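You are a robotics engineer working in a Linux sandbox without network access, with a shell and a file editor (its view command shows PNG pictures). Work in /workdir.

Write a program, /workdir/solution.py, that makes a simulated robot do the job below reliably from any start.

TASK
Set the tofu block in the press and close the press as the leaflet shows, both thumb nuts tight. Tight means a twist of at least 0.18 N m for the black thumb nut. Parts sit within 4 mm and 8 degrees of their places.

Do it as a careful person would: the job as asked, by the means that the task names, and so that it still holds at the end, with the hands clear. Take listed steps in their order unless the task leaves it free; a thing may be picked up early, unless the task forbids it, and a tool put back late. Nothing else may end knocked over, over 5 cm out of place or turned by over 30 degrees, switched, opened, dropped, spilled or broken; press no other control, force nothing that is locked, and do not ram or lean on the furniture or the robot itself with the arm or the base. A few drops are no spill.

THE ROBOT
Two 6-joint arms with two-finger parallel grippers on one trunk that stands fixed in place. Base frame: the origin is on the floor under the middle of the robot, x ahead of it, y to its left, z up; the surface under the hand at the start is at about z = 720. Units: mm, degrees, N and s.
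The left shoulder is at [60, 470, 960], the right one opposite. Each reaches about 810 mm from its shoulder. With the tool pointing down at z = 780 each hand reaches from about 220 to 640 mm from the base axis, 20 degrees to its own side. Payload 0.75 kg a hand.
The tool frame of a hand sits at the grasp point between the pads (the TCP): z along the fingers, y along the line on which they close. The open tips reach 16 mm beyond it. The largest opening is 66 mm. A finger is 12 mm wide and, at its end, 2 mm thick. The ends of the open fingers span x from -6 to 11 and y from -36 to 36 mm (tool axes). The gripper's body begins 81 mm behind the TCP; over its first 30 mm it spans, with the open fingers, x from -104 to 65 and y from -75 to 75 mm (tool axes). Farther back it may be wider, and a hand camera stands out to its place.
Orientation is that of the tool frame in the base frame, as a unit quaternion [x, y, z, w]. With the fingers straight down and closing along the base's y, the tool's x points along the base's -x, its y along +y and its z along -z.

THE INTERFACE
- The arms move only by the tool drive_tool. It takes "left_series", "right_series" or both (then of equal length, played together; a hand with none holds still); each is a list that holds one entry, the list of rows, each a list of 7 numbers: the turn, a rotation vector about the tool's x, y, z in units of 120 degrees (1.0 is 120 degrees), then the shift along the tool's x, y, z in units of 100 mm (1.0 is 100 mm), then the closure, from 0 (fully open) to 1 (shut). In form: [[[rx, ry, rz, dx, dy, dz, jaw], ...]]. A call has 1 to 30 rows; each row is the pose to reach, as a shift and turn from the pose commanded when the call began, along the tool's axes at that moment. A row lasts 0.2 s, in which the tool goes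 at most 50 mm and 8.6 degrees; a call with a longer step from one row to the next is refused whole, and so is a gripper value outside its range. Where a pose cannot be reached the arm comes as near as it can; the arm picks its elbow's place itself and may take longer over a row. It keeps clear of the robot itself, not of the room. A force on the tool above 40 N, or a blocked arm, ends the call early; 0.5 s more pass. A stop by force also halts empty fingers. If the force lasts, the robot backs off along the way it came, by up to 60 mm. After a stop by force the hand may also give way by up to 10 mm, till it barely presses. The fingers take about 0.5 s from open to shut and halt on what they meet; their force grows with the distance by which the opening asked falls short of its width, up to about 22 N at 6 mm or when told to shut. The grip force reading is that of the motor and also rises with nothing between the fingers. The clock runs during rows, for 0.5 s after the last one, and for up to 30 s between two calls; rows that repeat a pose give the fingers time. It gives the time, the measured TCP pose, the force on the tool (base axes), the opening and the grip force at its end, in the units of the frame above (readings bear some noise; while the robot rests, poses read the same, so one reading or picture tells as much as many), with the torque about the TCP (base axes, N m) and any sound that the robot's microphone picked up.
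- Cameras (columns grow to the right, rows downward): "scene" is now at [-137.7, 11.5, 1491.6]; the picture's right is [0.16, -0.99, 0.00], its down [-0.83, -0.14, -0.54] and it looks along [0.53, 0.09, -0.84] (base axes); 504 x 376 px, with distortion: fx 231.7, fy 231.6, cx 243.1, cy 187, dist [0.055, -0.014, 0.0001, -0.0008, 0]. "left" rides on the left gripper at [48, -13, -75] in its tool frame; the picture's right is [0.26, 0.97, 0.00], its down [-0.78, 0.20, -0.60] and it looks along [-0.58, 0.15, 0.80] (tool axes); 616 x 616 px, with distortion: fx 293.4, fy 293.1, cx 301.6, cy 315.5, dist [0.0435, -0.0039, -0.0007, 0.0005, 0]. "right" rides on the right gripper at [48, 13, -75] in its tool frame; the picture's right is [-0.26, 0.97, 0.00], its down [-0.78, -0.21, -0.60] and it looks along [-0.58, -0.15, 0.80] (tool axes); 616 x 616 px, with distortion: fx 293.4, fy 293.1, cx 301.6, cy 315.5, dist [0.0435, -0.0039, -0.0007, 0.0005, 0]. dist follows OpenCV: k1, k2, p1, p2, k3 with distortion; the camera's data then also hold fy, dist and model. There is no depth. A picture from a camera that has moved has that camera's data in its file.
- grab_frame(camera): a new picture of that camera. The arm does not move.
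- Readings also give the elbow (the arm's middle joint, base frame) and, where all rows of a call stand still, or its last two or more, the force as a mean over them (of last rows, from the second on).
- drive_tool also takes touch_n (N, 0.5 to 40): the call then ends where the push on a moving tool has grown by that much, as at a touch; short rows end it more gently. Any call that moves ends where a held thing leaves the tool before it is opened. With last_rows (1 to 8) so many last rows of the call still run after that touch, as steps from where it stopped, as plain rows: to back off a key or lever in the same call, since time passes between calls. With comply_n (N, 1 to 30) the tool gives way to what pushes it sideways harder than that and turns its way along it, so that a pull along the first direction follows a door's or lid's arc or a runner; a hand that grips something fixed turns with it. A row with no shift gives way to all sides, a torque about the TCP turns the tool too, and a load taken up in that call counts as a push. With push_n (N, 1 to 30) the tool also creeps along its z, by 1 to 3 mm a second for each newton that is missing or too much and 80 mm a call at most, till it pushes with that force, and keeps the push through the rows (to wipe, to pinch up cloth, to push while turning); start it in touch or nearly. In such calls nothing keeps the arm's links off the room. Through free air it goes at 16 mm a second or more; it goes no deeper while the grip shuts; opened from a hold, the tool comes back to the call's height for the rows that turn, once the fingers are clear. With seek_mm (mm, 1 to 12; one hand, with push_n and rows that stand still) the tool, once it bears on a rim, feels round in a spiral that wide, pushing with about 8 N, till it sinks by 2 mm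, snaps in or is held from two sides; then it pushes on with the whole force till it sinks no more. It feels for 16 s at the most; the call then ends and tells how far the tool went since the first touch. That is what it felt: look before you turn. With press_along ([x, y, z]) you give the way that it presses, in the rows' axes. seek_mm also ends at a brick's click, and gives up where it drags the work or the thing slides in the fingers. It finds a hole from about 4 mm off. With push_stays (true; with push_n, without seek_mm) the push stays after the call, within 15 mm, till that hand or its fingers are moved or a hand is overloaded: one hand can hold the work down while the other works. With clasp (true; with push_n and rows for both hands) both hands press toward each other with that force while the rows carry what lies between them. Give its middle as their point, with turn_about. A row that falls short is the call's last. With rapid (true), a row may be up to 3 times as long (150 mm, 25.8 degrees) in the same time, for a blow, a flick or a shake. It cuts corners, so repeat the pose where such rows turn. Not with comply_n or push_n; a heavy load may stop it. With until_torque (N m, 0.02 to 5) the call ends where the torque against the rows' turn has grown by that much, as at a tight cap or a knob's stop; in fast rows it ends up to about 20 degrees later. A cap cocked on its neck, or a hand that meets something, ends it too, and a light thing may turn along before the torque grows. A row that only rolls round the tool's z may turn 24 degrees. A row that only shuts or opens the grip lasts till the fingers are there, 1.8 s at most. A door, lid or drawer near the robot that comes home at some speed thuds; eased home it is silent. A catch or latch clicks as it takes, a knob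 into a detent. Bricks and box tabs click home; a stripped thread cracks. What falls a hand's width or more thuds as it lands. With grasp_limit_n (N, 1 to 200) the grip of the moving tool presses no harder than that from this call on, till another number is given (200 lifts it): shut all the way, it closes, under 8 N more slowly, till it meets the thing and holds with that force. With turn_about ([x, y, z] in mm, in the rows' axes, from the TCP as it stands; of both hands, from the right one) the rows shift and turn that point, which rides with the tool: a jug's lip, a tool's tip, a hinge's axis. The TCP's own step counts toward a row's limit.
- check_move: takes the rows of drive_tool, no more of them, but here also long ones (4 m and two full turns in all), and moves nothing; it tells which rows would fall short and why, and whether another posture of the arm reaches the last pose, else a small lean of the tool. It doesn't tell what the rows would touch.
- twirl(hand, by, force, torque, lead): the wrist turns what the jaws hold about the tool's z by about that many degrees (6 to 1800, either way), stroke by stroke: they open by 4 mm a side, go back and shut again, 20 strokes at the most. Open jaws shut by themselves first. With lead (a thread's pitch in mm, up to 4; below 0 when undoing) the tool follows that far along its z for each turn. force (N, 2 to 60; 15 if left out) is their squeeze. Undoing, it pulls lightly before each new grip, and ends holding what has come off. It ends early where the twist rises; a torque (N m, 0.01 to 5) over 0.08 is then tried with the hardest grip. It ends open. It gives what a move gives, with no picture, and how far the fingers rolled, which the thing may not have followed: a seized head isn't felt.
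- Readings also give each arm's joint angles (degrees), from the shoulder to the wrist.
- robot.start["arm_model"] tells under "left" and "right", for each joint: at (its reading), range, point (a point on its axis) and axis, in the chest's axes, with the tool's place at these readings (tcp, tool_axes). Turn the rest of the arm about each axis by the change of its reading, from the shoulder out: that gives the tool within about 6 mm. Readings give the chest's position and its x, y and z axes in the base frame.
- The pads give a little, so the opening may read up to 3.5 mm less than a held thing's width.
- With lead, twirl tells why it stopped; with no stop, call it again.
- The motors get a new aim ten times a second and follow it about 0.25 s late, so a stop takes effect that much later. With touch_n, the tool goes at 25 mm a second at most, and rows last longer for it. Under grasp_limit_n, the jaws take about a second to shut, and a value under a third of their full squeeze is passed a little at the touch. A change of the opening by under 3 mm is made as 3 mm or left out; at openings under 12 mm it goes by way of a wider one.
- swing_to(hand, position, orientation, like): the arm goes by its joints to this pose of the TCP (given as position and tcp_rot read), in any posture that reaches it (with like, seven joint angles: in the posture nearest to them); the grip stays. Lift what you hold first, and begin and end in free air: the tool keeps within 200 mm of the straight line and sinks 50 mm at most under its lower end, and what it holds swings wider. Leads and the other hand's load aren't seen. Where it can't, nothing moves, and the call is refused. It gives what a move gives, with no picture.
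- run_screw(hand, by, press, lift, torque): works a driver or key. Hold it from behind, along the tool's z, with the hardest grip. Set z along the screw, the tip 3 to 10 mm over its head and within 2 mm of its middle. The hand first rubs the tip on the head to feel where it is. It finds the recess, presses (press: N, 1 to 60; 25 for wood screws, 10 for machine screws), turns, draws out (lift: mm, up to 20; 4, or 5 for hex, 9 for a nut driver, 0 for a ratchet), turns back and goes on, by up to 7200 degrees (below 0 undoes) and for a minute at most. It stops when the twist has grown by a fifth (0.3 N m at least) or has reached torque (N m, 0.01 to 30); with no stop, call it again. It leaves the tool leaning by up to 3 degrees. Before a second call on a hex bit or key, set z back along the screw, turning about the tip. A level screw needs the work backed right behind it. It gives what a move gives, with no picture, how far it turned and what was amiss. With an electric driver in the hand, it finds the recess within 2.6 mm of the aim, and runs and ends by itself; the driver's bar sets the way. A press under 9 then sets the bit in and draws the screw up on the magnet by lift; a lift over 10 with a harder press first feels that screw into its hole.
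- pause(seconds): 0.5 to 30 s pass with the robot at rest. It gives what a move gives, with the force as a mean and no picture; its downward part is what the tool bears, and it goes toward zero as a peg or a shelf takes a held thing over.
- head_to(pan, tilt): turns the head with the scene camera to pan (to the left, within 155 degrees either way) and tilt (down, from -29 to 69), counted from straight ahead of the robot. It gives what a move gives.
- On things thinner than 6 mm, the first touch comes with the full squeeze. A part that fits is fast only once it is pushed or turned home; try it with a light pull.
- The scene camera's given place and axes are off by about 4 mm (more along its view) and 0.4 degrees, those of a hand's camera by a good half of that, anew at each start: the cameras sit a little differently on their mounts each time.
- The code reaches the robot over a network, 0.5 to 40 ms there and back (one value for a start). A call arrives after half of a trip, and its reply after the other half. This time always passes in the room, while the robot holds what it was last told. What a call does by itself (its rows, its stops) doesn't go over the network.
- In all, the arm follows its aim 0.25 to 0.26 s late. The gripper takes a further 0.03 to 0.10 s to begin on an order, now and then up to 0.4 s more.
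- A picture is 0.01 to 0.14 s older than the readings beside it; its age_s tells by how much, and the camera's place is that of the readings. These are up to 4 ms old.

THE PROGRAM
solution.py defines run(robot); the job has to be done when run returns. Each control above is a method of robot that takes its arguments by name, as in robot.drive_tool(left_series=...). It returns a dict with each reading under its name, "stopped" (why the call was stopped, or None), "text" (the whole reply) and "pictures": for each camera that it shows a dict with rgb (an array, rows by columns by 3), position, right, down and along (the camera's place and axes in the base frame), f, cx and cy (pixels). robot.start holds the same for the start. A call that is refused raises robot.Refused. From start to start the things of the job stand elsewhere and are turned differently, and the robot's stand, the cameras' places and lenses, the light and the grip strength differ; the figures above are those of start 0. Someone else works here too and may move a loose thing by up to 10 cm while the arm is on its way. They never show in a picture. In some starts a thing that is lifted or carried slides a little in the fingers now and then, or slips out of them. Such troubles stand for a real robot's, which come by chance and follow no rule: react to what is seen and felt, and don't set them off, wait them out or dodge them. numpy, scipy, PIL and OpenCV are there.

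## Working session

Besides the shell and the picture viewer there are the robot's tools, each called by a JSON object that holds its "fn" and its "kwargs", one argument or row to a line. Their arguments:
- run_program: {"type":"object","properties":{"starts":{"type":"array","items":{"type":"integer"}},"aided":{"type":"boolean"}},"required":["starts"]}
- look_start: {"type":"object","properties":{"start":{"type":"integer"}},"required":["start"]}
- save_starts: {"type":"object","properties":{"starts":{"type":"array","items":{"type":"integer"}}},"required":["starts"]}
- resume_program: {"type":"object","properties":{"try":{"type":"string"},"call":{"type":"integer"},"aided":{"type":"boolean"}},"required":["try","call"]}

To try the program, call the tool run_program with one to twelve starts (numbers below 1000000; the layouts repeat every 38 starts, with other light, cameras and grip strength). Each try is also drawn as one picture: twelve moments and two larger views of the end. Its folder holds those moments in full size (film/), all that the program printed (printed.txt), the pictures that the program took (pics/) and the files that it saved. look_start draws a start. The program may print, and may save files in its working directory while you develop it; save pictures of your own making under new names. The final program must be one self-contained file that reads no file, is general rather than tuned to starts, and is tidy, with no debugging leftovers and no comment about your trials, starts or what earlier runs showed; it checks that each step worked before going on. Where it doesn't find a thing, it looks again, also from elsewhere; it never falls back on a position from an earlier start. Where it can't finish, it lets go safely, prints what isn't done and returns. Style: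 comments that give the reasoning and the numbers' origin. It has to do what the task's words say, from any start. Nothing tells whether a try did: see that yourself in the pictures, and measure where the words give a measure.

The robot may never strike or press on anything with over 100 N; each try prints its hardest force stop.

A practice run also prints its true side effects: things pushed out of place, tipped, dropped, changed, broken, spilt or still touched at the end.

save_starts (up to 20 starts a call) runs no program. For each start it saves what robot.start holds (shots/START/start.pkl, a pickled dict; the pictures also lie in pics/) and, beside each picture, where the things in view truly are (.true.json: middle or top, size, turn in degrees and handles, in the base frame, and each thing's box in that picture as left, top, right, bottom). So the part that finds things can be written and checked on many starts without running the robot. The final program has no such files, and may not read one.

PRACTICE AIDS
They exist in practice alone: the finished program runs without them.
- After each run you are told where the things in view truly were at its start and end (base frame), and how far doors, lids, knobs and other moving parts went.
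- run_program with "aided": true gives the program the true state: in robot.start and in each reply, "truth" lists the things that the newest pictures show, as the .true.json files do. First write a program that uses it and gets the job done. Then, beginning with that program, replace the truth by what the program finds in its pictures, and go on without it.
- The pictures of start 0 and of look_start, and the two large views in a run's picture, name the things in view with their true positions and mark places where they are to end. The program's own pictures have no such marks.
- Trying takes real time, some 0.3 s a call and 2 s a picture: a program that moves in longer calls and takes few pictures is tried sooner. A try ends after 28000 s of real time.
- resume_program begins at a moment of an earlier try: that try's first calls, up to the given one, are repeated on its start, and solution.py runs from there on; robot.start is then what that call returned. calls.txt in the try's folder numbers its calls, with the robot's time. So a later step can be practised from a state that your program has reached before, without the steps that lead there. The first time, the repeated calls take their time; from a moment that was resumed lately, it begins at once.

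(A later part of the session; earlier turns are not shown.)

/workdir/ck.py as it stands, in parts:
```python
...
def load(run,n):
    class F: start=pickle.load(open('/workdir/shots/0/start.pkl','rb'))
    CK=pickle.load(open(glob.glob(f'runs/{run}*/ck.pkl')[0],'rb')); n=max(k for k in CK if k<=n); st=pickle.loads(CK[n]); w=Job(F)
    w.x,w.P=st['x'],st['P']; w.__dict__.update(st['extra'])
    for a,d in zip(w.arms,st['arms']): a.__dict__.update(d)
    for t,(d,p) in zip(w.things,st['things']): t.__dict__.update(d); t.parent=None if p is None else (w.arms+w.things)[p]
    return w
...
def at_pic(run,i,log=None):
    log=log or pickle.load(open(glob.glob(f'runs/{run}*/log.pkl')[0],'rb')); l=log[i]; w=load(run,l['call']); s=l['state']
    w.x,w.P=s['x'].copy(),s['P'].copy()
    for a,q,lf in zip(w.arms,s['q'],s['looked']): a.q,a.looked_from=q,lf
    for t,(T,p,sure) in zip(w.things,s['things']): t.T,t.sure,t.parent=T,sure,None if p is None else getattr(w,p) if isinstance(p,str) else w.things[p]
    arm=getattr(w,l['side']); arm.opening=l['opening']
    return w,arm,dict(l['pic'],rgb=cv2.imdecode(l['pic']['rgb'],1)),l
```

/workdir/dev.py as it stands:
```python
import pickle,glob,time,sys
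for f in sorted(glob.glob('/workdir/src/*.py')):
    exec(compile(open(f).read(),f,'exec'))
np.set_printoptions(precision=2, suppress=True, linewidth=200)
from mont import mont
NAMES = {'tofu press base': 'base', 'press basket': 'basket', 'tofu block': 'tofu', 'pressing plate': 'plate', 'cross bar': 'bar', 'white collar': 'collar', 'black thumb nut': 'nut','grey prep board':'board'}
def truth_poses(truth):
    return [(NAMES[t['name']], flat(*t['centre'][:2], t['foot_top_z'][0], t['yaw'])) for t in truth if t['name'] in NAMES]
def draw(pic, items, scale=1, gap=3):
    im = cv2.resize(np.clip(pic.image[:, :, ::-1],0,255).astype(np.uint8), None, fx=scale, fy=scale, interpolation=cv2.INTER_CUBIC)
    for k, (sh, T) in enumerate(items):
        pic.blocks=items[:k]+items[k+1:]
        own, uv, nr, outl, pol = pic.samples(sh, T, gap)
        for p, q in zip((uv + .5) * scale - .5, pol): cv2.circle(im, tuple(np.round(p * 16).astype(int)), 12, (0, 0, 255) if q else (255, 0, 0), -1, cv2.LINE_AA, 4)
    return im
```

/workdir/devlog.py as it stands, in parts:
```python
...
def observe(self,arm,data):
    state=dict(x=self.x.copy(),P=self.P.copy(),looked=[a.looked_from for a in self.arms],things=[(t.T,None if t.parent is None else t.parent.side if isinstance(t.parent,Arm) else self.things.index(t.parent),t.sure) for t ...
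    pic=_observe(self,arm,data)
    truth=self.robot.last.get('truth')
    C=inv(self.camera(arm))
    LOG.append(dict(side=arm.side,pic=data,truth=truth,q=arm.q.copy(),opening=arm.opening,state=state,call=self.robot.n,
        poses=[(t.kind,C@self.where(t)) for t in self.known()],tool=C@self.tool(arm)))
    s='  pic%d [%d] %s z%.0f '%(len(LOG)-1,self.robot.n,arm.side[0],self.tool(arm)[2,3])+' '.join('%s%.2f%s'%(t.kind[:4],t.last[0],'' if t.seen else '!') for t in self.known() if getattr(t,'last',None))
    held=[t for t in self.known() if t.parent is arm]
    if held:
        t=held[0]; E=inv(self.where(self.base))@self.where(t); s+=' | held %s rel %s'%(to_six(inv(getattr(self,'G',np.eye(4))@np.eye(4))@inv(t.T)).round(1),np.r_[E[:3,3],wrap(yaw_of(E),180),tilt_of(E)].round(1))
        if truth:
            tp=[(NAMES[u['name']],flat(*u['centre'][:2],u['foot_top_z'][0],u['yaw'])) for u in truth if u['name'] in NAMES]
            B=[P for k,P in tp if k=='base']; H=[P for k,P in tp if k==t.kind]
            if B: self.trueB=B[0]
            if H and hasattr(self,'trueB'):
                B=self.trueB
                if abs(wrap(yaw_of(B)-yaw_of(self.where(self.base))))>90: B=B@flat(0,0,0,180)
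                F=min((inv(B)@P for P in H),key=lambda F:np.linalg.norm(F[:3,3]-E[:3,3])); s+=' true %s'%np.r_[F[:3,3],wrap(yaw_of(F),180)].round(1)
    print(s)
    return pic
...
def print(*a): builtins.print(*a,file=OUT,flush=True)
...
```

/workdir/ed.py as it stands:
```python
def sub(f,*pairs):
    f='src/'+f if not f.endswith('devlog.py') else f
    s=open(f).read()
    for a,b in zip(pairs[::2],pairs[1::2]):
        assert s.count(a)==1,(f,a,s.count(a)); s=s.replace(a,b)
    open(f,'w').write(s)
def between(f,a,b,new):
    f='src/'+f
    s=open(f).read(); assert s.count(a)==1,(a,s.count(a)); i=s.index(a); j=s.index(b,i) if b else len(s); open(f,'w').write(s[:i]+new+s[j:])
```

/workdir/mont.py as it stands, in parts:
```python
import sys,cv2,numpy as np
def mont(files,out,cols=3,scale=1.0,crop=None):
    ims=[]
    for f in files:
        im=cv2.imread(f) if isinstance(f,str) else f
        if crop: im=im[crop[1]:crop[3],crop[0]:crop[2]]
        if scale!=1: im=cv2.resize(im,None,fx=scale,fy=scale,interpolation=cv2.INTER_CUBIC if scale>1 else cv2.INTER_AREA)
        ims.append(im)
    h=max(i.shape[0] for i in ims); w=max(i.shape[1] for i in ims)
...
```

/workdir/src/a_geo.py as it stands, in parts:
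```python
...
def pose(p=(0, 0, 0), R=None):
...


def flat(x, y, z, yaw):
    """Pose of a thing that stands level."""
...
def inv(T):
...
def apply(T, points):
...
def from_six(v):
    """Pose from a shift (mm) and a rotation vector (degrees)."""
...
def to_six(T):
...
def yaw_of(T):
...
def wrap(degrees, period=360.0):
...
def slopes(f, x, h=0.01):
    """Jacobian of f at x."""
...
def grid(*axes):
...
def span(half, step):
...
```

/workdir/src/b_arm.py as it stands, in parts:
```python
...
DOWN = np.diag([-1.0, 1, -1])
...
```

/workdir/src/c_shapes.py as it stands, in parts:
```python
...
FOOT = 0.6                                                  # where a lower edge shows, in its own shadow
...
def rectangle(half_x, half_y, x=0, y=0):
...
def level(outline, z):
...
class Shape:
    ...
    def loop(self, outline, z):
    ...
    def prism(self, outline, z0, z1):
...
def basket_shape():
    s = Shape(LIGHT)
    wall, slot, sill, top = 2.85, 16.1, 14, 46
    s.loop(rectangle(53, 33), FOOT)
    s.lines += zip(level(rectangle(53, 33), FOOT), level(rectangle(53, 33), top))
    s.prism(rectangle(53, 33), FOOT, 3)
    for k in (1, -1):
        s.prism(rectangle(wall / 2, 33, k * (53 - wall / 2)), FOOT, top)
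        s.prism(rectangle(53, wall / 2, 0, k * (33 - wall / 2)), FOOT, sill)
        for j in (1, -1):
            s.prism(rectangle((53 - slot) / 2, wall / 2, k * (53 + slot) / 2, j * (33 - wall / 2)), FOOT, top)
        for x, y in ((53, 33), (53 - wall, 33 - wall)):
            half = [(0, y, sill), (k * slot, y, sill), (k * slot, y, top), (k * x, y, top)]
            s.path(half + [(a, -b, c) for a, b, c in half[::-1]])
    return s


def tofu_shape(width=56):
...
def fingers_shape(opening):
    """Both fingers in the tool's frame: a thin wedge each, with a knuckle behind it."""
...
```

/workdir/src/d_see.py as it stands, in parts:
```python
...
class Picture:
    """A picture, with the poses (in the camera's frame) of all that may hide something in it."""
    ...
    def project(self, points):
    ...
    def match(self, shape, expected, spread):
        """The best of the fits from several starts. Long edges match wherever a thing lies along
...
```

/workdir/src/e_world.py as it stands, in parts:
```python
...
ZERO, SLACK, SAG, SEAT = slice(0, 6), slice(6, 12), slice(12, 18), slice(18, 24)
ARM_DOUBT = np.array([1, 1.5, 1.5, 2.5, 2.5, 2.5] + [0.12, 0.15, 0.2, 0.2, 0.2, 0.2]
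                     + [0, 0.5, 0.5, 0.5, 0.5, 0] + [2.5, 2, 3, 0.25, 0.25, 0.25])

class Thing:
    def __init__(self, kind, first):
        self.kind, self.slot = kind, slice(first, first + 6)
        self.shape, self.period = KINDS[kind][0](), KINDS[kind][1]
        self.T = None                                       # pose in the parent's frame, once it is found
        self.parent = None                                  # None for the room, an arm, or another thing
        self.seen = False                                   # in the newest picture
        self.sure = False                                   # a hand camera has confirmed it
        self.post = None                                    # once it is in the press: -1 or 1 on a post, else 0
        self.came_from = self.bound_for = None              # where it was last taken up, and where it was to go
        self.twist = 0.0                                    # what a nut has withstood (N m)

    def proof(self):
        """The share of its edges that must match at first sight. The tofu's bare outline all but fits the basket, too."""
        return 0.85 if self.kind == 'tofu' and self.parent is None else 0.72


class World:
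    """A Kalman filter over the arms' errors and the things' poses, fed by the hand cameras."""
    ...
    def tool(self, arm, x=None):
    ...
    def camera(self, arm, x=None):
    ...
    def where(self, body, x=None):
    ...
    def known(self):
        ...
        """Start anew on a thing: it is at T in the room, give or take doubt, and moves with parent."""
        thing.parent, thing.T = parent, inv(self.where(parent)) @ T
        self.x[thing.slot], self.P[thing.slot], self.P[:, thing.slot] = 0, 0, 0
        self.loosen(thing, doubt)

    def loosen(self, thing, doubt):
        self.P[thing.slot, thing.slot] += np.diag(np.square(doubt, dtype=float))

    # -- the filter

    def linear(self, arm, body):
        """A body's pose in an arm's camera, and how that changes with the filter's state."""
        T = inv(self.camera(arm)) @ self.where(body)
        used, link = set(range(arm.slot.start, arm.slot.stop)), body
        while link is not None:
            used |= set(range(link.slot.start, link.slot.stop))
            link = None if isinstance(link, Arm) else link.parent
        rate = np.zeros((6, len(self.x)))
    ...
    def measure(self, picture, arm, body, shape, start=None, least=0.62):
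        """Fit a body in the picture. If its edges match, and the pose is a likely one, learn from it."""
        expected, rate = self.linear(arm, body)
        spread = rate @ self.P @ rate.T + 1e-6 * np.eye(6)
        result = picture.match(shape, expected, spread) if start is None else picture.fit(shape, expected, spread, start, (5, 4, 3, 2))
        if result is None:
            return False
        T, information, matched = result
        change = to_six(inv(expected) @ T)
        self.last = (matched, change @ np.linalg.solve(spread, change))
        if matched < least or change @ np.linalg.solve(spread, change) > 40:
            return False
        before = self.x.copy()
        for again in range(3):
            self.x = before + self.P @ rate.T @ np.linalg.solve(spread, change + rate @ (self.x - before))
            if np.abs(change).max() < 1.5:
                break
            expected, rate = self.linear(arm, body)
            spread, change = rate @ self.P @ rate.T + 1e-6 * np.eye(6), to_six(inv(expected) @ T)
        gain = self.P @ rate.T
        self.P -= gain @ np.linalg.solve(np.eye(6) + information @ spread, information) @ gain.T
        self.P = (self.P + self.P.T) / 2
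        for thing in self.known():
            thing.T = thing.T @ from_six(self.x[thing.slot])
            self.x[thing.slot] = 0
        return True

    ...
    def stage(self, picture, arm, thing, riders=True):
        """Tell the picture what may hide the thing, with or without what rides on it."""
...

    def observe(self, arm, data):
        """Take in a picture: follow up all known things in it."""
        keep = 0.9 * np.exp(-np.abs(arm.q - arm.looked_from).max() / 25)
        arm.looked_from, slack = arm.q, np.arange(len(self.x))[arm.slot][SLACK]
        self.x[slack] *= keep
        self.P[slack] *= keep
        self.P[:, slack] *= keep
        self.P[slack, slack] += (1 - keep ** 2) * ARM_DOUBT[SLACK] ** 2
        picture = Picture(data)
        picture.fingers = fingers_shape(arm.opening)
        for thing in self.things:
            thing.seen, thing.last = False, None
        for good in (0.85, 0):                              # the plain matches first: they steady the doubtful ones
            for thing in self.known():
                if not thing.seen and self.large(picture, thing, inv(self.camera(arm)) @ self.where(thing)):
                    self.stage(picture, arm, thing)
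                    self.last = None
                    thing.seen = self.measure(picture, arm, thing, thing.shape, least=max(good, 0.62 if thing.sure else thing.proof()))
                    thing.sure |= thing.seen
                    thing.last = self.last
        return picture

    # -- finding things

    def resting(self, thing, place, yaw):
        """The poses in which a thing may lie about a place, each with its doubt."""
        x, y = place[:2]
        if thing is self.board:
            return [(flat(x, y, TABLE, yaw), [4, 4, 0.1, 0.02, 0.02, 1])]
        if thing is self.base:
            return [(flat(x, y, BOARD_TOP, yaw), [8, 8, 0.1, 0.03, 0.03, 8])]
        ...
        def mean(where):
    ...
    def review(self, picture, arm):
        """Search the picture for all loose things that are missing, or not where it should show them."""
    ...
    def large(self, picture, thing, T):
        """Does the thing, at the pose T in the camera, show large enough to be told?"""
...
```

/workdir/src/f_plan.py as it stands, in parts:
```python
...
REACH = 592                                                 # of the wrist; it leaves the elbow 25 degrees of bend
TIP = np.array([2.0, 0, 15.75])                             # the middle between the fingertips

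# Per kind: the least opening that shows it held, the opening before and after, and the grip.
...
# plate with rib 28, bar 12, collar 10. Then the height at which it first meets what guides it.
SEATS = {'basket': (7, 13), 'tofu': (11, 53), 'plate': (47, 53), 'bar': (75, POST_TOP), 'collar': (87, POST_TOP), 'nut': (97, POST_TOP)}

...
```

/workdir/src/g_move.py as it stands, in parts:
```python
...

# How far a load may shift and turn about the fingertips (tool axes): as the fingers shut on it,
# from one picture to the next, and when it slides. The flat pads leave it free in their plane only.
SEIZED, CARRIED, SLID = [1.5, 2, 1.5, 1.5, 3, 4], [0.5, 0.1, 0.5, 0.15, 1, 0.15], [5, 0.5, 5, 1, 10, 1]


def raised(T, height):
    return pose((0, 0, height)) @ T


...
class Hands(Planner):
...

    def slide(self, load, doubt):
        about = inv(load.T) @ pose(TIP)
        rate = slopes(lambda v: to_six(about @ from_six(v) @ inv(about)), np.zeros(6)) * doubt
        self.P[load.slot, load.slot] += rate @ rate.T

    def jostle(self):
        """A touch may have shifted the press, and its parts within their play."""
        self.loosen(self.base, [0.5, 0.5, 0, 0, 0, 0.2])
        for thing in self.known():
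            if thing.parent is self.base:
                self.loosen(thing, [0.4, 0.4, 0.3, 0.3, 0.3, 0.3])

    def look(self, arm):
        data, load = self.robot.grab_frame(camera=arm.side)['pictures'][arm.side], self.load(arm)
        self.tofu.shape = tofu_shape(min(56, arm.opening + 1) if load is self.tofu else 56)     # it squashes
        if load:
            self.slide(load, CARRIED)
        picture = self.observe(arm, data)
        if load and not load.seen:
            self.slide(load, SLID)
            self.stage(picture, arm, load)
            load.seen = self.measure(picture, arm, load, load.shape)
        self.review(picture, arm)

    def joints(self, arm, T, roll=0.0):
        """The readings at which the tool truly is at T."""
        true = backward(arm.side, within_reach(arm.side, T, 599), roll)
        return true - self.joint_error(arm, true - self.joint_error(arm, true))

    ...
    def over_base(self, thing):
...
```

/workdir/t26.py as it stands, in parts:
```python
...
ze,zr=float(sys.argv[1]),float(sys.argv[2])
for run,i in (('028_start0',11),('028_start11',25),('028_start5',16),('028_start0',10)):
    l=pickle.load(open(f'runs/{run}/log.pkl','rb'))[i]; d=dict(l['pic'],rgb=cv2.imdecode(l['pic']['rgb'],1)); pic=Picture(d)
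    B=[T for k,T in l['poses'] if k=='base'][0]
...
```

View /workdir/v/a.png

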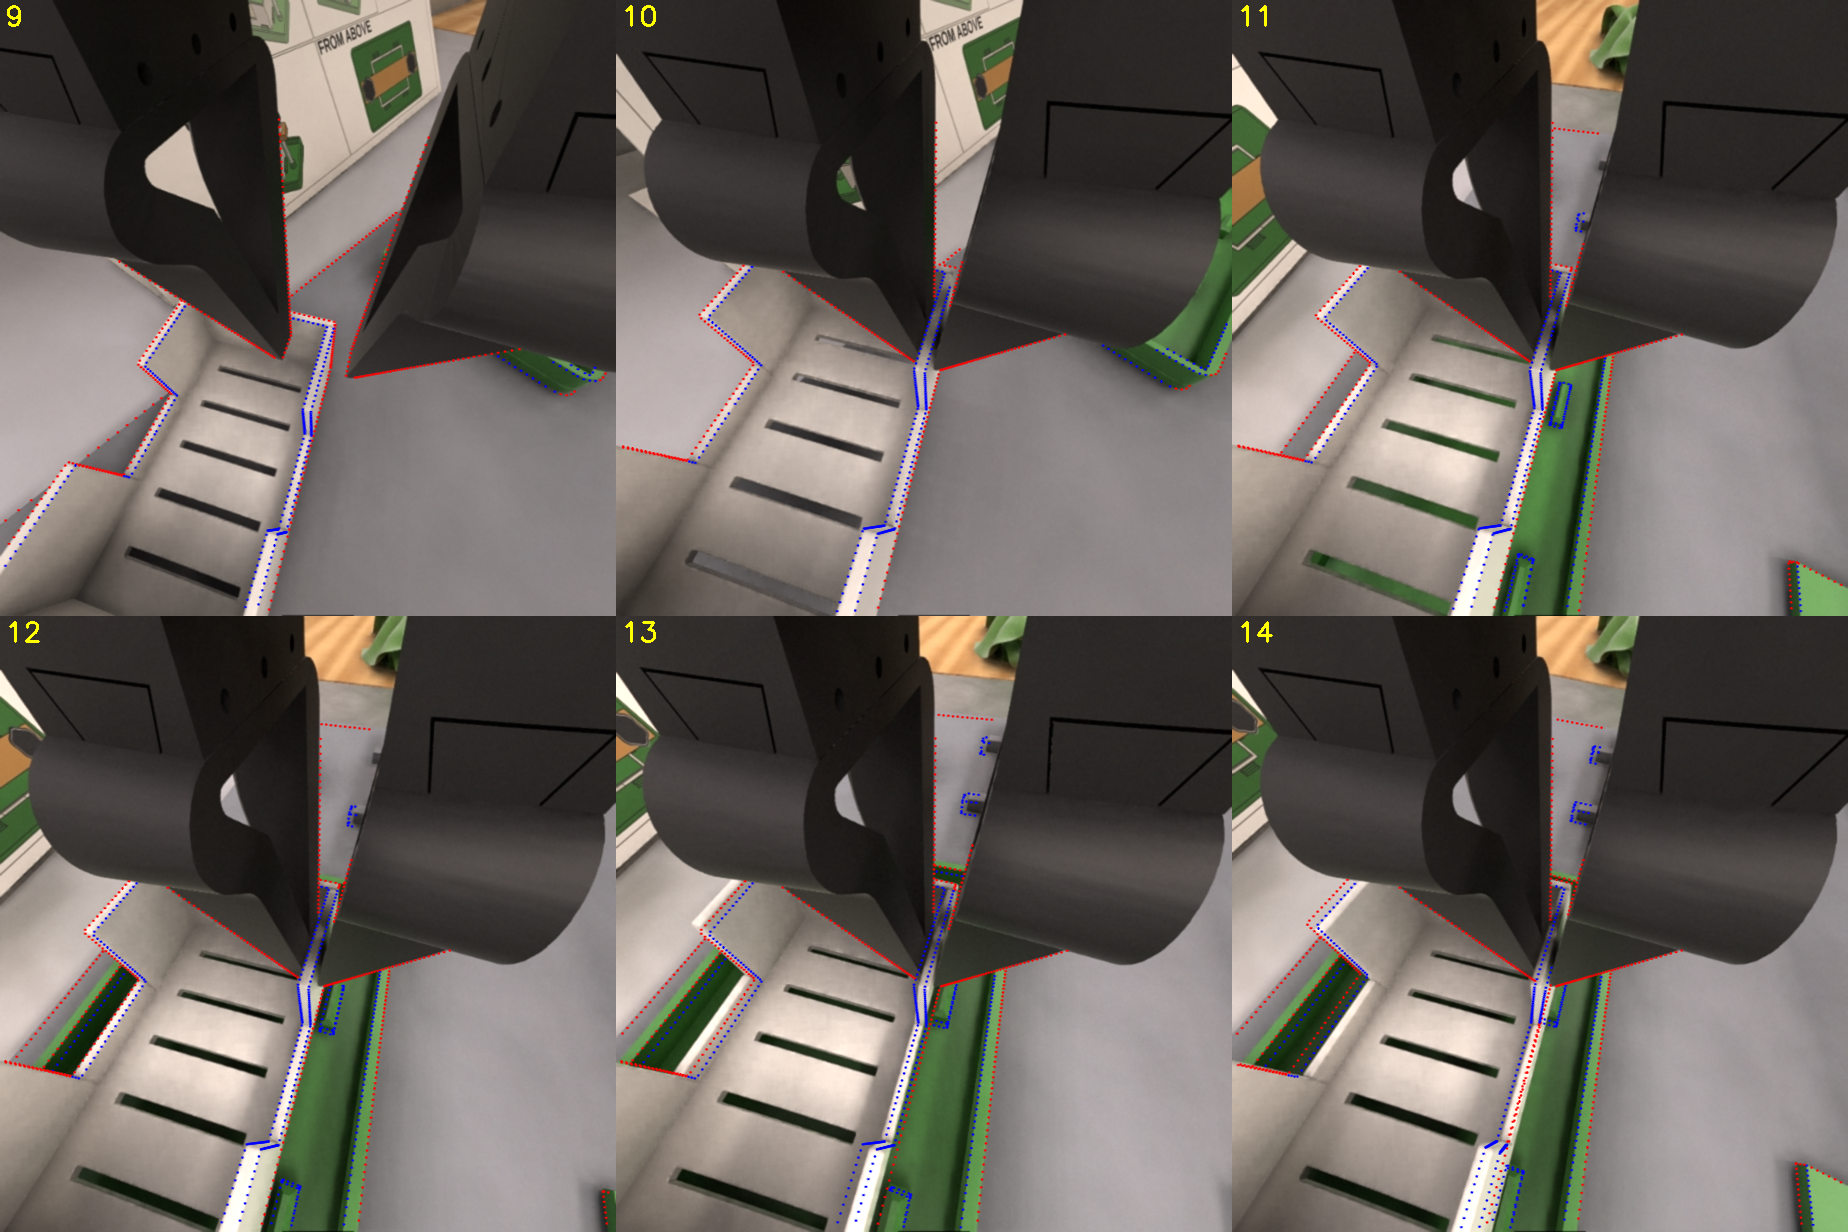

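```bash
cd /workdir && export OMP_NUM_THREADS=1 OPENBLAS_NUM_THREADS=1 && cat > t28.py <<'EOF'
"""t28.py RUNS(comma) upto [verbose] [patch file]: sequential replay of the filter on a log; errors of held things against truth"""
from ck import *
if len(sys.argv)>4: exec(open(sys.argv[4]).read())
verbose=len(sys.argv)>3 and int(sys.argv[3])
class Fake:
    def grab_frame(s,camera): return {'pictures':{camera:s.data}}
for run in sys.argv[1].split(','):
    log=pickle.load(open(glob.glob(f'runs/{run}')[0]+'/log.pkl','rb')); w,arm,data,l=at_pic(run,0,log); w.robot=Fake(); errs=[]; right=False; miss=0; t0=time.process_time()
    for i,l in enumerate(log[:int(sys.argv[2])]):
        s=l['state']; arm=getattr(w,l['side']); arm.opening=l['opening']
        for a,q in zip(w.arms,s['q']): a.q=q
        if arm is w.right and not right:
            right=True; k=np.arange(len(w.x))[arm.slot][SEAT]; w.x[k]=s['x'][k]; w.P[np.ix_(k,k)]=s['P'][np.ix_(k,k)]
        stop=False
        for n,(t,(T,p,sure)) in enumerate(zip(w.things,s['things'])):
            p=None if p is None else getattr(w,p) if isinstance(p,str) else w.things[p]
            moved=i and T is not None and log[i-1]['state']['things'][n][0] is not None and not sure and log[i-1]['state']['things'][n][2]
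            if T is not None and (p is not t.parent or moved):
                if t.kind=='nut' and p is w.base: stop=True
                t.T,t.parent,t.sure=T,p,sure; w.x[t.slot]=0; w.P[t.slot]=0; w.P[:,t.slot]=0; w.P[t.slot,t.slot]=s['P'][t.slot,t.slot]
                if p is w.base and sure: t.post=0
        if stop: break
        held=w.load(arm)
        if held and i and abs(l['q']-log[i-1]['q']).max()<8 and w.over_base(held): w.jostle()
        w.robot.data=dict(l['pic'],rgb=cv2.imdecode(l['pic']['rgb'],1)); w.look(arm)
        line='%d %s '%(i,arm.side[0])+' '.join('%s%.2f%s'%(t.kind[:4],t.last[0],'' if t.seen else '!') for t in w.known() if t.last)
        miss+=sum(1 for t in w.known() if t.last and not t.seen and t is not w.board)
        tp=truth_poses(l['truth'] or []); B=[P for k,P in tp if k=='base']
        if B: trueB=B[0]
        if held and held is not w.base and w.over_base(held):
            H=[P for k,P in tp if k==held.kind]; E=inv(w.where(w.base))@w.where(held); B=trueB
            if abs(wrap(yaw_of(B)-yaw_of(w.where(w.base))))>90: B=B@flat(0,0,0,180)
            if H:
                F=min((inv(B)@P for P in H),key=lambda F:np.linalg.norm(F[:3,3]-E[:3,3])); e=(E-F)[:3,3]
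                e[2]=apply(E,level(rectangle(*held.shape.high[:2]*(1 if held.period>60 else .7)),0))[:,2].min()-F[2,3]
                errs.append(e); line+=' | %s %s'%(held.kind,e.round(1))
        if verbose: print(line)
    errs=np.array(errs); print(run,'n',i,len(errs),'mean',errs.mean(0).round(1),'sd',errs.std(0).round(2),'max',np.abs(errs).max(0).round(1),'misses',miss,'cpu %.0f'%(time.process_time()-t0),flush=True)
EOF
(python3 t28.py 028_start13 40 1 > /tmp/r1.txt & python3 t28.py 028_start0,028_start11 40 0 > /tmp/r2.txt; wait); cat /tmp/r1.txt /tmp/r2.txt
```

```text
0 l base0.75 boar0.80 bar0.68! plat1.00 bask0.76 nut0.86 nut0.77 coll0.91
1 l base0.94 boar1.00 tofu0.97 bask0.91
2 l base0.98 boar0.95 plat0.81 tofu0.92 bask0.98
3 r base0.76 boar0.70 bar1.00 plat0.95 tofu0.94 bask0.86 nut0.94 nut0.93 coll0.83
4 r base0.85 boar0.73 bar0.96 plat0.94 tofu0.98 bask0.78 nut0.86 nut0.73 coll0.84 coll0.86
5 r base0.97 boar0.97 bar0.81 plat0.58! nut0.92 nut0.83 coll0.89
6 r base1.00 boar0.90 bar0.78 nut0.87
7 r boar0.96 bar0.97 nut0.72 coll0.84 coll0.83
8 l base0.95 boar0.69 bask0.98
9 l boar1.00 bask0.97
10 l base1.00 bask0.72
11 l base0.99 boar0.68 plat0.97 bask0.83 | basket [ 0.4  0.6 -0.7]
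12 l base0.99 boar0.70 plat1.00 bask0.97 | basket [ 0.3  0.5 -1.1]
13 l base1.00 boar0.66 bask0.41 | basket [ 0.  -1.3 -1.6]
14 l base0.99 boar0.69 plat1.00 bask0.62 | basket [-0.4  0.1  2.1]
15 l base0.99 boar0.67 bask0.72 | basket [-0.9 -1.3 -5.5]
16 l base0.99 boar0.71 plat0.96 bask0.64 | basket [-1.9 -0.7 -6.1]
17 l base0.99 boar0.67 bask0.73 | basket [-1.2 -0.7 -6.7]
18 l base0.85 boar0.79 bar0.90 plat0.98 bask0.98 nut0.93 nut0.94 coll0.81 coll0.81
19 l boar0.62 tofu1.00
20 l boar0.39! tofu0.99
21 l boar0.36! tofu0.88
22 l base0.97 boar0.86 bar0.83 plat0.98 tofu0.50 nut0.90 | tofu [ 0.1  0.9 -2.8]
23 l base0.89 boar0.83 bar0.88 tofu0.86 bask0.94 nut0.92 | tofu [-0.2  0.2 -1.6]
24 l base0.88 boar0.86 bar0.90 tofu0.90 bask0.97 nut0.86 | tofu [-0.3  0.8 -1.2]
25 l base0.86 boar0.84 bar0.88 tofu0.93 bask0.99 nut0.84 | tofu [-0.8 -0.2 -1.4]
26 l base0.93 boar0.80 bar0.90 plat0.96 tofu0.85 bask0.89 nut0.91 nut0.80 coll0.71
27 l base0.99 bar1.00 plat1.00 tofu1.00 bask0.90 nut0.86 coll0.86 coll0.90
28 l bar1.00 plat0.98 bask0.98 nut0.87 coll0.92 coll0.77
29 l plat0.98 bask1.00 coll0.81
30 l base0.92 boar0.83 plat0.72 bask0.99 nut0.91 | plate [0.2 0.3 2.3]
31 l base0.87 boar0.81 plat0.62 bask0.98 nut0.89 | plate [ 0.4  0.6 -0.4]
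32 l base0.88 boar0.82 plat0.95 bask0.97 nut0.86 | plate [ 0.5 -0.1 -1.3]
33 l base0.92 boar0.73 bar0.67 plat0.97 bask0.99! nut0.52 nut0.70 coll0.77
34 l base0.96 boar0.82 bar0.91 plat0.62 bask0.99 nut0.79 nut0.95 coll0.76
35 l base0.90 boar0.86 bar0.87 plat0.76 bask0.99 nut0.91
36 l base0.89 boar0.84 plat0.92 bask0.99 nut0.89 | plate [ 0.5 -0.  -1.4]
37 l base0.91 boar0.80 plat0.81 nut0.91 | plate [-0.4 -0.3 -0.1]
38 l base0.87 boar0.80 plat0.88 nut0.90 | plate [-0.3 -0.4  0.4]
39 l base0.94 boar0.84 bar0.90 plat0.96 bask0.99 nut0.94 nut0.94 coll0.79
028_start13 n 39 17 mean [-0.2 -0.1 -1.6] sd [0.63 0.66 2.43] max [1.9 1.3 6.7] misses 3 cpu 52
028_start0 n 39 16 mean [ 0.1 -0.2 -1.1] sd [0.63 0.21 0.37] max [1.5 0.6 1.8] misses 0 cpu 44
028_start11 n 39 10 mean [-0.2  0.4 -1. ] sd [0.71 0.43 0.38] max [1.4 1.  1.6] misses 3 cpu 46
```

```bash
cd /workdir && export OMP_NUM_THREADS=1 OPENBLAS_NUM_THREADS=1 && cat > t29.py <<'EOF'
from dev import *
ims=[]; z=float(sys.argv[1]); sc=7
for run,i in (('028_start11',28),('028_start11',29),('028_start5',19),('028_start5',18),('028_start5',24),('028_start11',27)):
    l=pickle.load(open(f'runs/{run}/log.pkl','rb'))[i]; d=dict(l['pic'],rgb=cv2.imdecode(l['pic']['rgb'],1)); pic=Picture(d)
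    B=[T for k,T in l['poses'] if k=='basket'][0]
    ys,xs=np.arange(-35,35,1/sc),np.arange(-55,55,1/sc); P=level(grid(ys,xs)[:,::-1],z)
    uv=pic.project(apply(B,P)).reshape(len(ys),len(xs),2).astype(np.float32)
    im=np.clip(cv2.remap(pic.image,uv,None,cv2.INTER_CUBIC)[:,:,::-1],0,255).astype(np.uint8).copy()
    for x in range(-50,51,10): cv2.line(im,((x+55)*sc,0),((x+55)*sc,490),(0,0,255) if x else (255,0,0),1)
    for y in range(-30,31,10): cv2.line(im,(0,(y+35)*sc),(770,(y+35)*sc),(0,0,255) if y else (255,0,0),1)
    e=inv(B)[:3,3]; cv2.putText(im,str(e.round()),(5,25),0,0.7,(0,255,255),2); ims.append(im)
mont(ims,'v/a.png',2,1)
EOF
python3 t29.py 4
```

```text
(no output)
```

View /workdir/v/a.png

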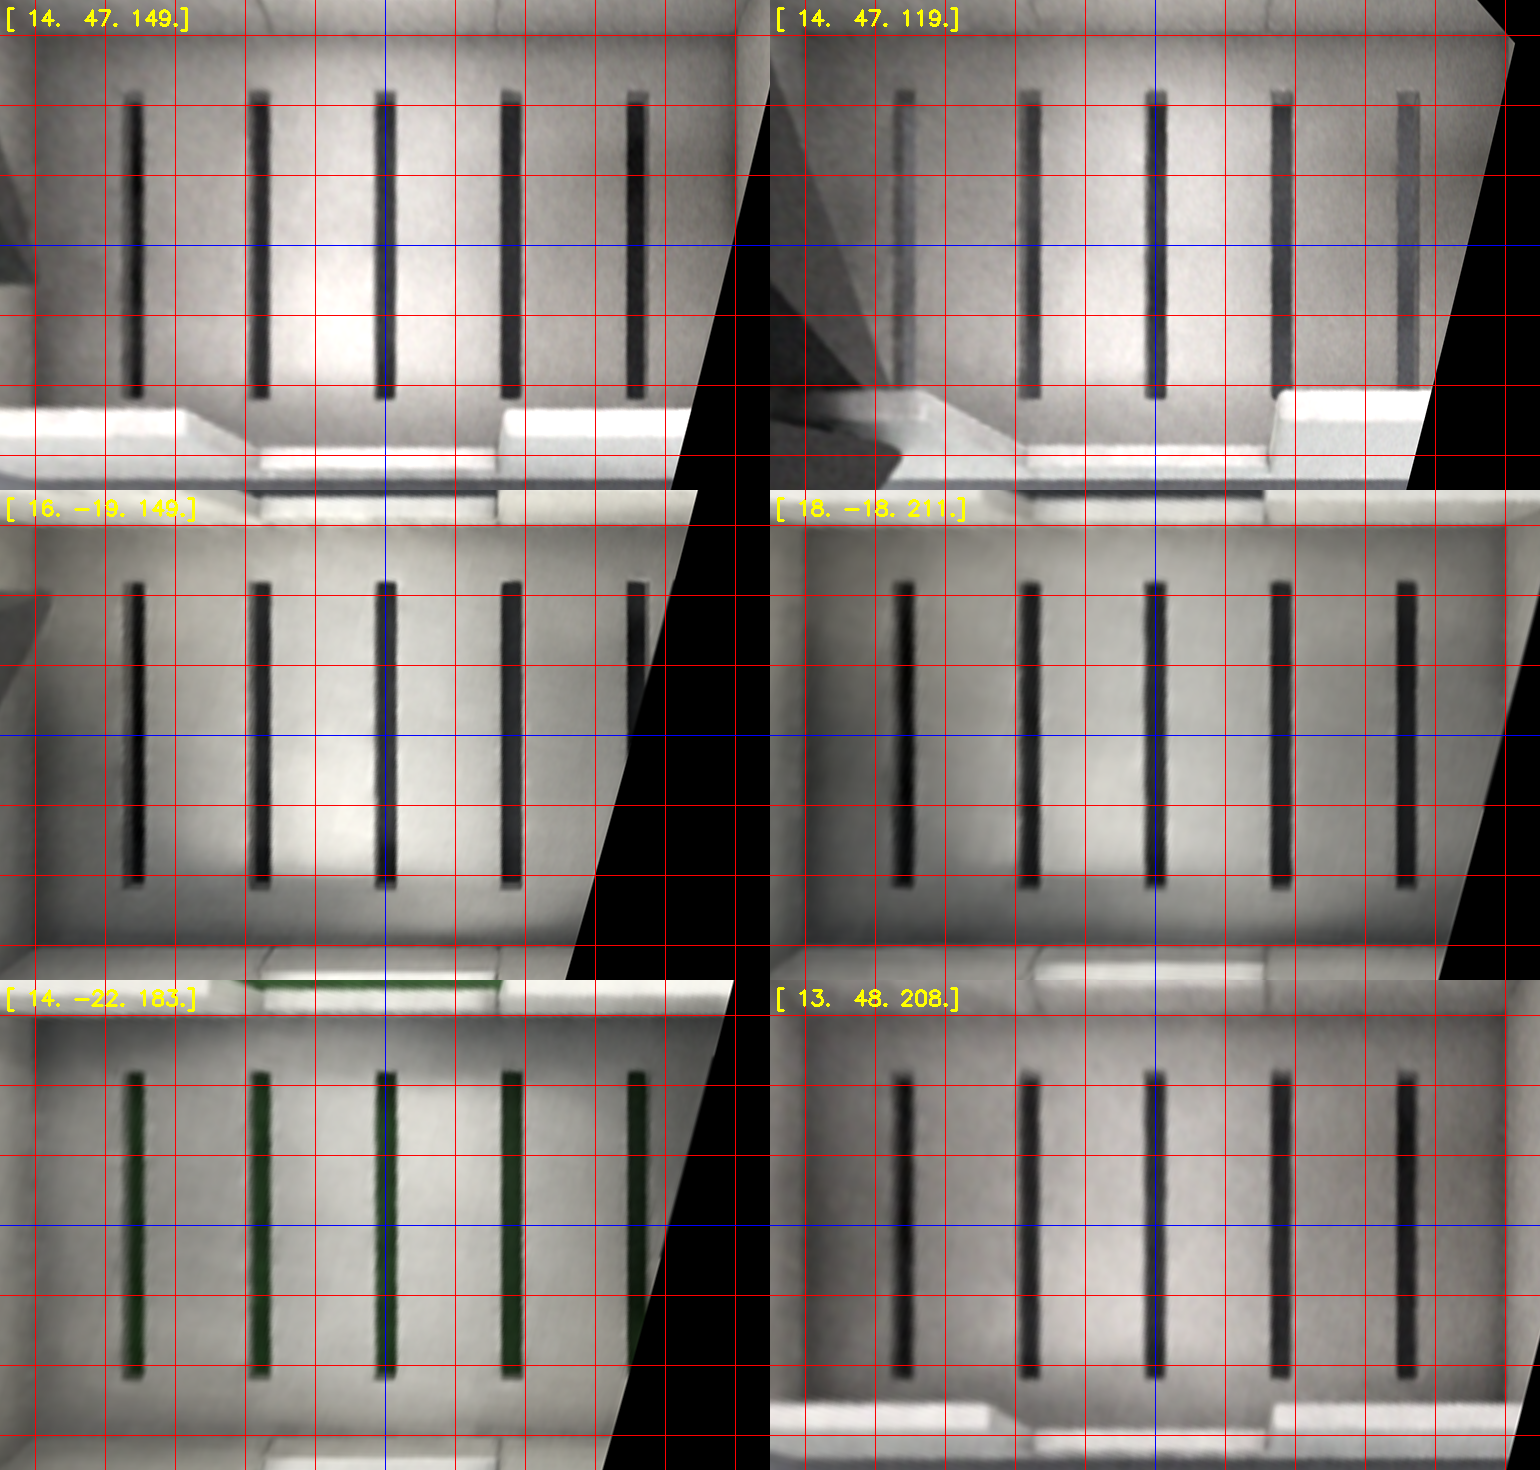

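```bash
cd /workdir && export OMP_NUM_THREADS=1 OPENBLAS_NUM_THREADS=1 && cat > /tmp/e3.py <<'EOF'
from ed import *
sub('c_shapes.py','''    s.prism(rectangle(53, 33), FOOT, 3)
''','''    s.prism(rectangle(53, 33), FOOT, 4)
    for x in span(36, 18):                                  # the drain slots
        s.loop(rectangle(1.55, 21.9, x), 4)
''')
sub('e_world.py','''        self.seen = False                                   # in the newest picture
''','''        self.seen, self.matched = False, 0.0                # in the newest picture, and the share of its edges that matched
''',
'''        self.last = (matched, change @ np.linalg.solve(spread, change))
        if matched < least''','''        if body in self.things:
            body.matched = matched
        if matched < least''',
'''
class Thing:''','''# How far a load may shift and turn about the fingertips (tool axes): as the fingers shut on it,
# from one picture to the next, and when it slides. The flat pads leave it free in their plane only.
SEIZED, CARRIED, SLID = [1.5, 2, 1.5, 1.5, 3, 4], [0.5, 0.1, 0.5, 0.15, 1, 0.15], [5, 0.5, 5, 1, 10, 1]
TIP = np.array([2.0, 0, 15.75])                             # the middle between the fingertips


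class Thing:''',
'''    # -- the filter
''','''    def slide(self, load, doubt):
        about = inv(load.T) @ pose(TIP)
        rate = slopes(lambda v: to_six(about @ from_six(v) @ inv(about)), np.zeros(6)) * doubt
        self.P[load.slot, load.slot] += rate @ rate.T

    # -- the filter
''')
between('e_world.py','    def observe(self, arm, data):','    # -- finding things','''    def forget(self, arm):
        """Between pictures the arm's slack changes as far as the arm has moved. All else is let
        drift a little, so that the filter gets over a wrong match."""
        keep = 0.9 * np.exp(-np.abs(arm.q - arm.looked_from).max() / 25)
        arm.looked_from, (zero, slack) = arm.q, (np.arange(len(self.x))[arm.slot][part] for part in (ZERO, SLACK))
        self.x[slack] *= keep
        self.P[slack] *= keep
        self.P[:, slack] *= keep
        self.P[slack, slack] += (1 - keep ** 2) * ARM_DOUBT[SLACK] ** 2
        self.P[zero, zero] += 0.02 ** 2
        for thing in self.known():
            thing.seen, thing.matched = False, 0.0
            if thing.parent is arm:
                self.slide(thing, CARRIED)
            else:
                self.loosen(thing, [0.1, 0.1, 0, 0, 0, 0.03])

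    def shifted(self, picture, arm, thing):
        """Does the load or the base match clearly better if it is taken to have slid?"""
        kept = self.P.copy()
        if thing.parent is arm:
            self.slide(thing, SLID)
        else:
            self.loosen(thing, [3, 3, 0, 0, 0, 2])
        if self.measure(picture, arm, thing, thing.shape, least=max(0.62, thing.matched + 0.08)):
            return True
        self.P = kept
        return False

    def observe(self, arm, data):
        """Take in a picture: follow up all known things in it."""
        self.forget(arm)
        picture = Picture(data)
        picture.fingers = fingers_shape(arm.opening)
        for good in (0.85, 0):                              # the plain matches first: they steady the doubtful ones
            for thing in self.known():
                if not thing.seen and self.large(picture, thing, inv(self.camera(arm)) @ self.where(thing)):
                    self.stage(picture, arm, thing)
                    watched = thing.parent is arm or (thing is self.base and thing.sure and thing.matched)
                    thing.seen = bool(not good and watched and self.shifted(picture, arm, thing)) or self.measure(
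                        picture, arm, thing, thing.shape, least=max(good, 0.62 if thing.sure else thing.proof()))
                    thing.sure |= thing.seen
        return picture

''')
sub('f_plan.py','''TIP = np.array([2.0, 0, 15.75])                             # the middle between the fingertips
''','',"SEATS = {'basket': (7, 13),","SEATS = {'basket': (7, 15),")
between('g_move.py','# How far a load may shift','\ndef raised','')
between('g_move.py','    def slide(self','    def jostle','')
between('g_move.py','    def look(self','    def joints','''    def look(self, arm):
        data = self.robot.grab_frame(camera=arm.side)['pictures'][arm.side]
        self.tofu.shape = tofu_shape(min(56, arm.opening + 1) if self.tofu.parent is arm else 56)       # it squashes
        self.review(self.observe(arm, data), arm)

''')
for f in ('devlog.py','t25.py','t27.py','t28.py'):
    s=open(f).read().replace("t.last[0]","t.matched").replace("getattr(t,'last',None)","t.matched").replace("t.last","t.matched"); open(f,'w').write(s)
EOF
python3 /tmp/e3.py; sed -n 1,12p src/g_move.py; (python3 t28.py 028_start13 40 1 > /tmp/r1.txt; python3 t28.py 028_start5,028_start15,028_start3 75 0 >> /tmp/r1.txt &  python3 t28.py 028_start0,028_start11,028_start7,028_start26 75 0 > /tmp/r2.txt; wait); cat /tmp/r1.txt /tmp/r2.txt
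```

```text
# ---------------------------------------------------------------- moving hands and things

SAFE = 900.0                                                # height of the TCP at which a load clears the posts


def raised(T, height):
    return pose((0, 0, height)) @ T


def parked(side):
0 l base0.75 boar0.80 bar0.67! plat1.00 tofu0.46! bask0.75 nut0.87 nut0.78 coll0.93
1 l base0.94 boar1.00 tofu0.97 bask0.92
2 l base0.99 boar0.95 plat0.85 tofu0.94 bask0.98 coll0.28!
3 r base0.80 boar0.72 bar1.00 plat0.94 tofu0.90 bask0.79 nut0.96 nut0.93 coll0.86 coll0.25!
4 r base0.85 boar0.73 bar0.96 plat0.95 tofu0.98 bask0.71 nut0.88 nut0.73 coll0.81 coll0.88
5 r base0.97 boar0.97 bar0.83 plat0.57! nut0.92 nut0.85 coll0.91
6 r base1.00 boar0.90 bar0.70 nut0.88
7 r boar0.96 bar0.96 nut0.72 coll0.81 coll0.83
8 l base0.95 boar0.69 bask0.96
9 l boar1.00 bask0.97
10 l base1.00 bask0.74
11 l base0.99 boar0.68 plat1.00 bask0.83 | basket [ 0.4  0.6 -0.8]
12 l base0.99 boar0.70 plat1.00 bask0.98 | basket [ 0.3  0.6 -1.2]
13 l base1.00 boar0.67 bask0.98 | basket [ 0.1 -1.3 -1.7]
14 l base0.98 boar0.69 plat1.00 bask0.76 | basket [-0.1  1.6 -0.8]
15 l base1.00 boar0.66 bask0.74 | basket [ 0.6 -0.2 -3.7]
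16 l base0.99 boar0.72 plat1.00 bask0.77 | basket [-0.3  0.5 -3.2]
17 l base0.99 boar0.67 bask0.73 | basket [-0.   0.5 -4. ]
18 l base0.85 boar0.79 bar0.90 plat0.98 bask0.98 nut0.94 nut0.94 coll0.81 coll0.84
19 l boar0.72 tofu1.00
20 l boar0.51! tofu0.99
21 l boar0.36! tofu0.91
22 l base0.98 boar0.86 bar0.83 plat0.96 tofu0.86 nut0.90 | tofu [ 0.1  1.1 -2.9]
23 l base0.91 boar0.83 bar0.89 tofu0.87 bask0.94 nut0.88 | tofu [-0.2  0.2 -1.6]
24 l base0.90 boar0.86 bar0.90 tofu0.90 bask0.97 nut0.86 | tofu [-0.3  0.8 -1.2]
25 l base0.87 boar0.85 bar0.87 tofu0.94 bask0.99 nut0.86 | tofu [-0.8 -0.2 -1.4]
26 l base0.97 boar0.80 bar0.92 plat0.98 tofu0.84 bask0.98 nut0.89 nut0.82 coll0.77
27 l base1.00 bar1.00 plat0.99 tofu1.00 bask0.90 nut0.87 coll0.86 coll0.90
28 l boar0.04! bar1.00 plat0.98 bask0.99 nut0.87 coll0.92 coll0.79
29 l boar0.14! plat0.99 bask0.97 coll0.83
30 l base0.93 boar0.84 plat0.95 bask0.99 nut0.91 | plate [ 0.4  0.1 -1.8]
31 l base0.91 boar0.81 plat0.98 bask0.97 nut0.91 | plate [ 0.4  0.4 -0.2]
32 l base0.89 boar0.82 plat0.96 bask0.97 nut0.88 | plate [ 0.5 -0.1 -1.1]
33 l base0.93 boar0.78 bar0.77 plat0.96 bask0.99! nut0.67 nut0.93 coll0.75
34 l base0.96 boar0.83 bar0.89 plat0.63 bask0.97 nut0.91 nut0.93 coll0.73
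35 l base0.92 boar0.86 bar0.86 plat0.87 bask0.98 nut0.86
36 l base0.91 boar0.84 plat0.92 bask0.97 nut0.87 | plate [ 0.4 -0.  -1.5]
37 l base0.91 boar0.81 plat0.81 nut0.90 | plate [-0.4 -0.3 -0.1]
38 l base0.87 boar0.81 plat0.87 nut0.91 | plate [-0.3 -0.3  0.4]
39 l base0.93 boar0.83 bar0.89 plat0.95 bask0.98 nut0.94 nut0.95 coll0.79
028_start13 n 39 17 mean [ 0.   0.2 -1.6] sd [0.38 0.63 1.19] max [0.8 1.6 4. ] misses 6 cpu 73
028_start5 n 73 17 mean [ 0.5  0.4 -0.6] sd [0.43 0.37 1.7 ] max [1.5 1.3 4. ] misses 5 cpu 79
028_start15 n 74 32 mean [ 0.1  0.  -0.5] sd [0.62 0.33 0.82] max [1.3 0.8 2.6] misses 7 cpu 81
028_start3 n 74 22 mean [ 0.3 -0.1 -0.5] sd [0.64 0.38 0.6 ] max [1.3 0.7 1.7] misses 9 cpu 67
028_start0 n 74 35 mean [ 0.  -0.2 -0.9] sd [0.52 0.29 0.43] max [1.8 1.3 1.9] misses 3 cpu 98
028_start11 n 74 25 mean [-0.3  0.4 -1.1] sd [0.68 0.41 0.61] max [1.7 1.1 3. ] misses 5 cpu 83
028_start7 n 74 25 mean [ 0.2  0.6 -0.4] sd [0.44 0.42 0.74] max [0.9 1.3 1.8] misses 9 cpu 79
028_start26 n 74 27 mean [-0.6  0.4 -0.9] sd [0.43 0.41 1.29] max [1.3 1.1 3.6] misses 9 cpu 73
```

```bash
cd /workdir && export OMP_NUM_THREADS=1 OPENBLAS_NUM_THREADS=1 && cat > /tmp/p1.py <<'EOF'
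IMS=[]; N=[0]
_obs=World.observe
def obs(w,arm,data):
    pic=_obs(w,arm,data); C=inv(w.camera(arm)); i=N[0]; N[0]+=1
    if i in (10,12,13,14,15,17):
        im=cv2.rotate(draw(pic,[(t.shape,C@w.where(t)) for t in w.known() if t is not w.board]+[(pic.fingers,C@w.tool(arm))],1.5,4),cv2.ROTATE_180)[330:,:680].copy()
        cv2.putText(im,str(i),(5,25),0,0.9,(0,255,255),2); IMS.append(im); mont(IMS,'v/a.png',3,1); print(to_six(flat(0,0,0,0)@inv(w.basket.T)@pose((0,0,0),DOWN)).round(1))
    return pic
World.observe=obs
EOF
python3 t28.py 028_start13 18 0 /tmp/p1.py
```

```text
[-34.1  31.5  41.4  -0.6   0.2 180. ]
[ -34.1   31.5   41.4    0.6   -0.5 -179.9]
[-34.   30.7  41.1  -0.3  -6.3 179.6]
[-34.3  29.2  43.6  -1.6  -5.5 179.7]
[-33.6  29.1  43.3   0.5  -5.9 179.8]
[-34.   29.1  43.2   0.1  -6.  179.5]
028_start13 n 17 7 mean [ 0.1  0.3 -2.2] sd [0.27 0.81 1.28] max [0.6 1.6 4. ] misses 5 cpu 34
```

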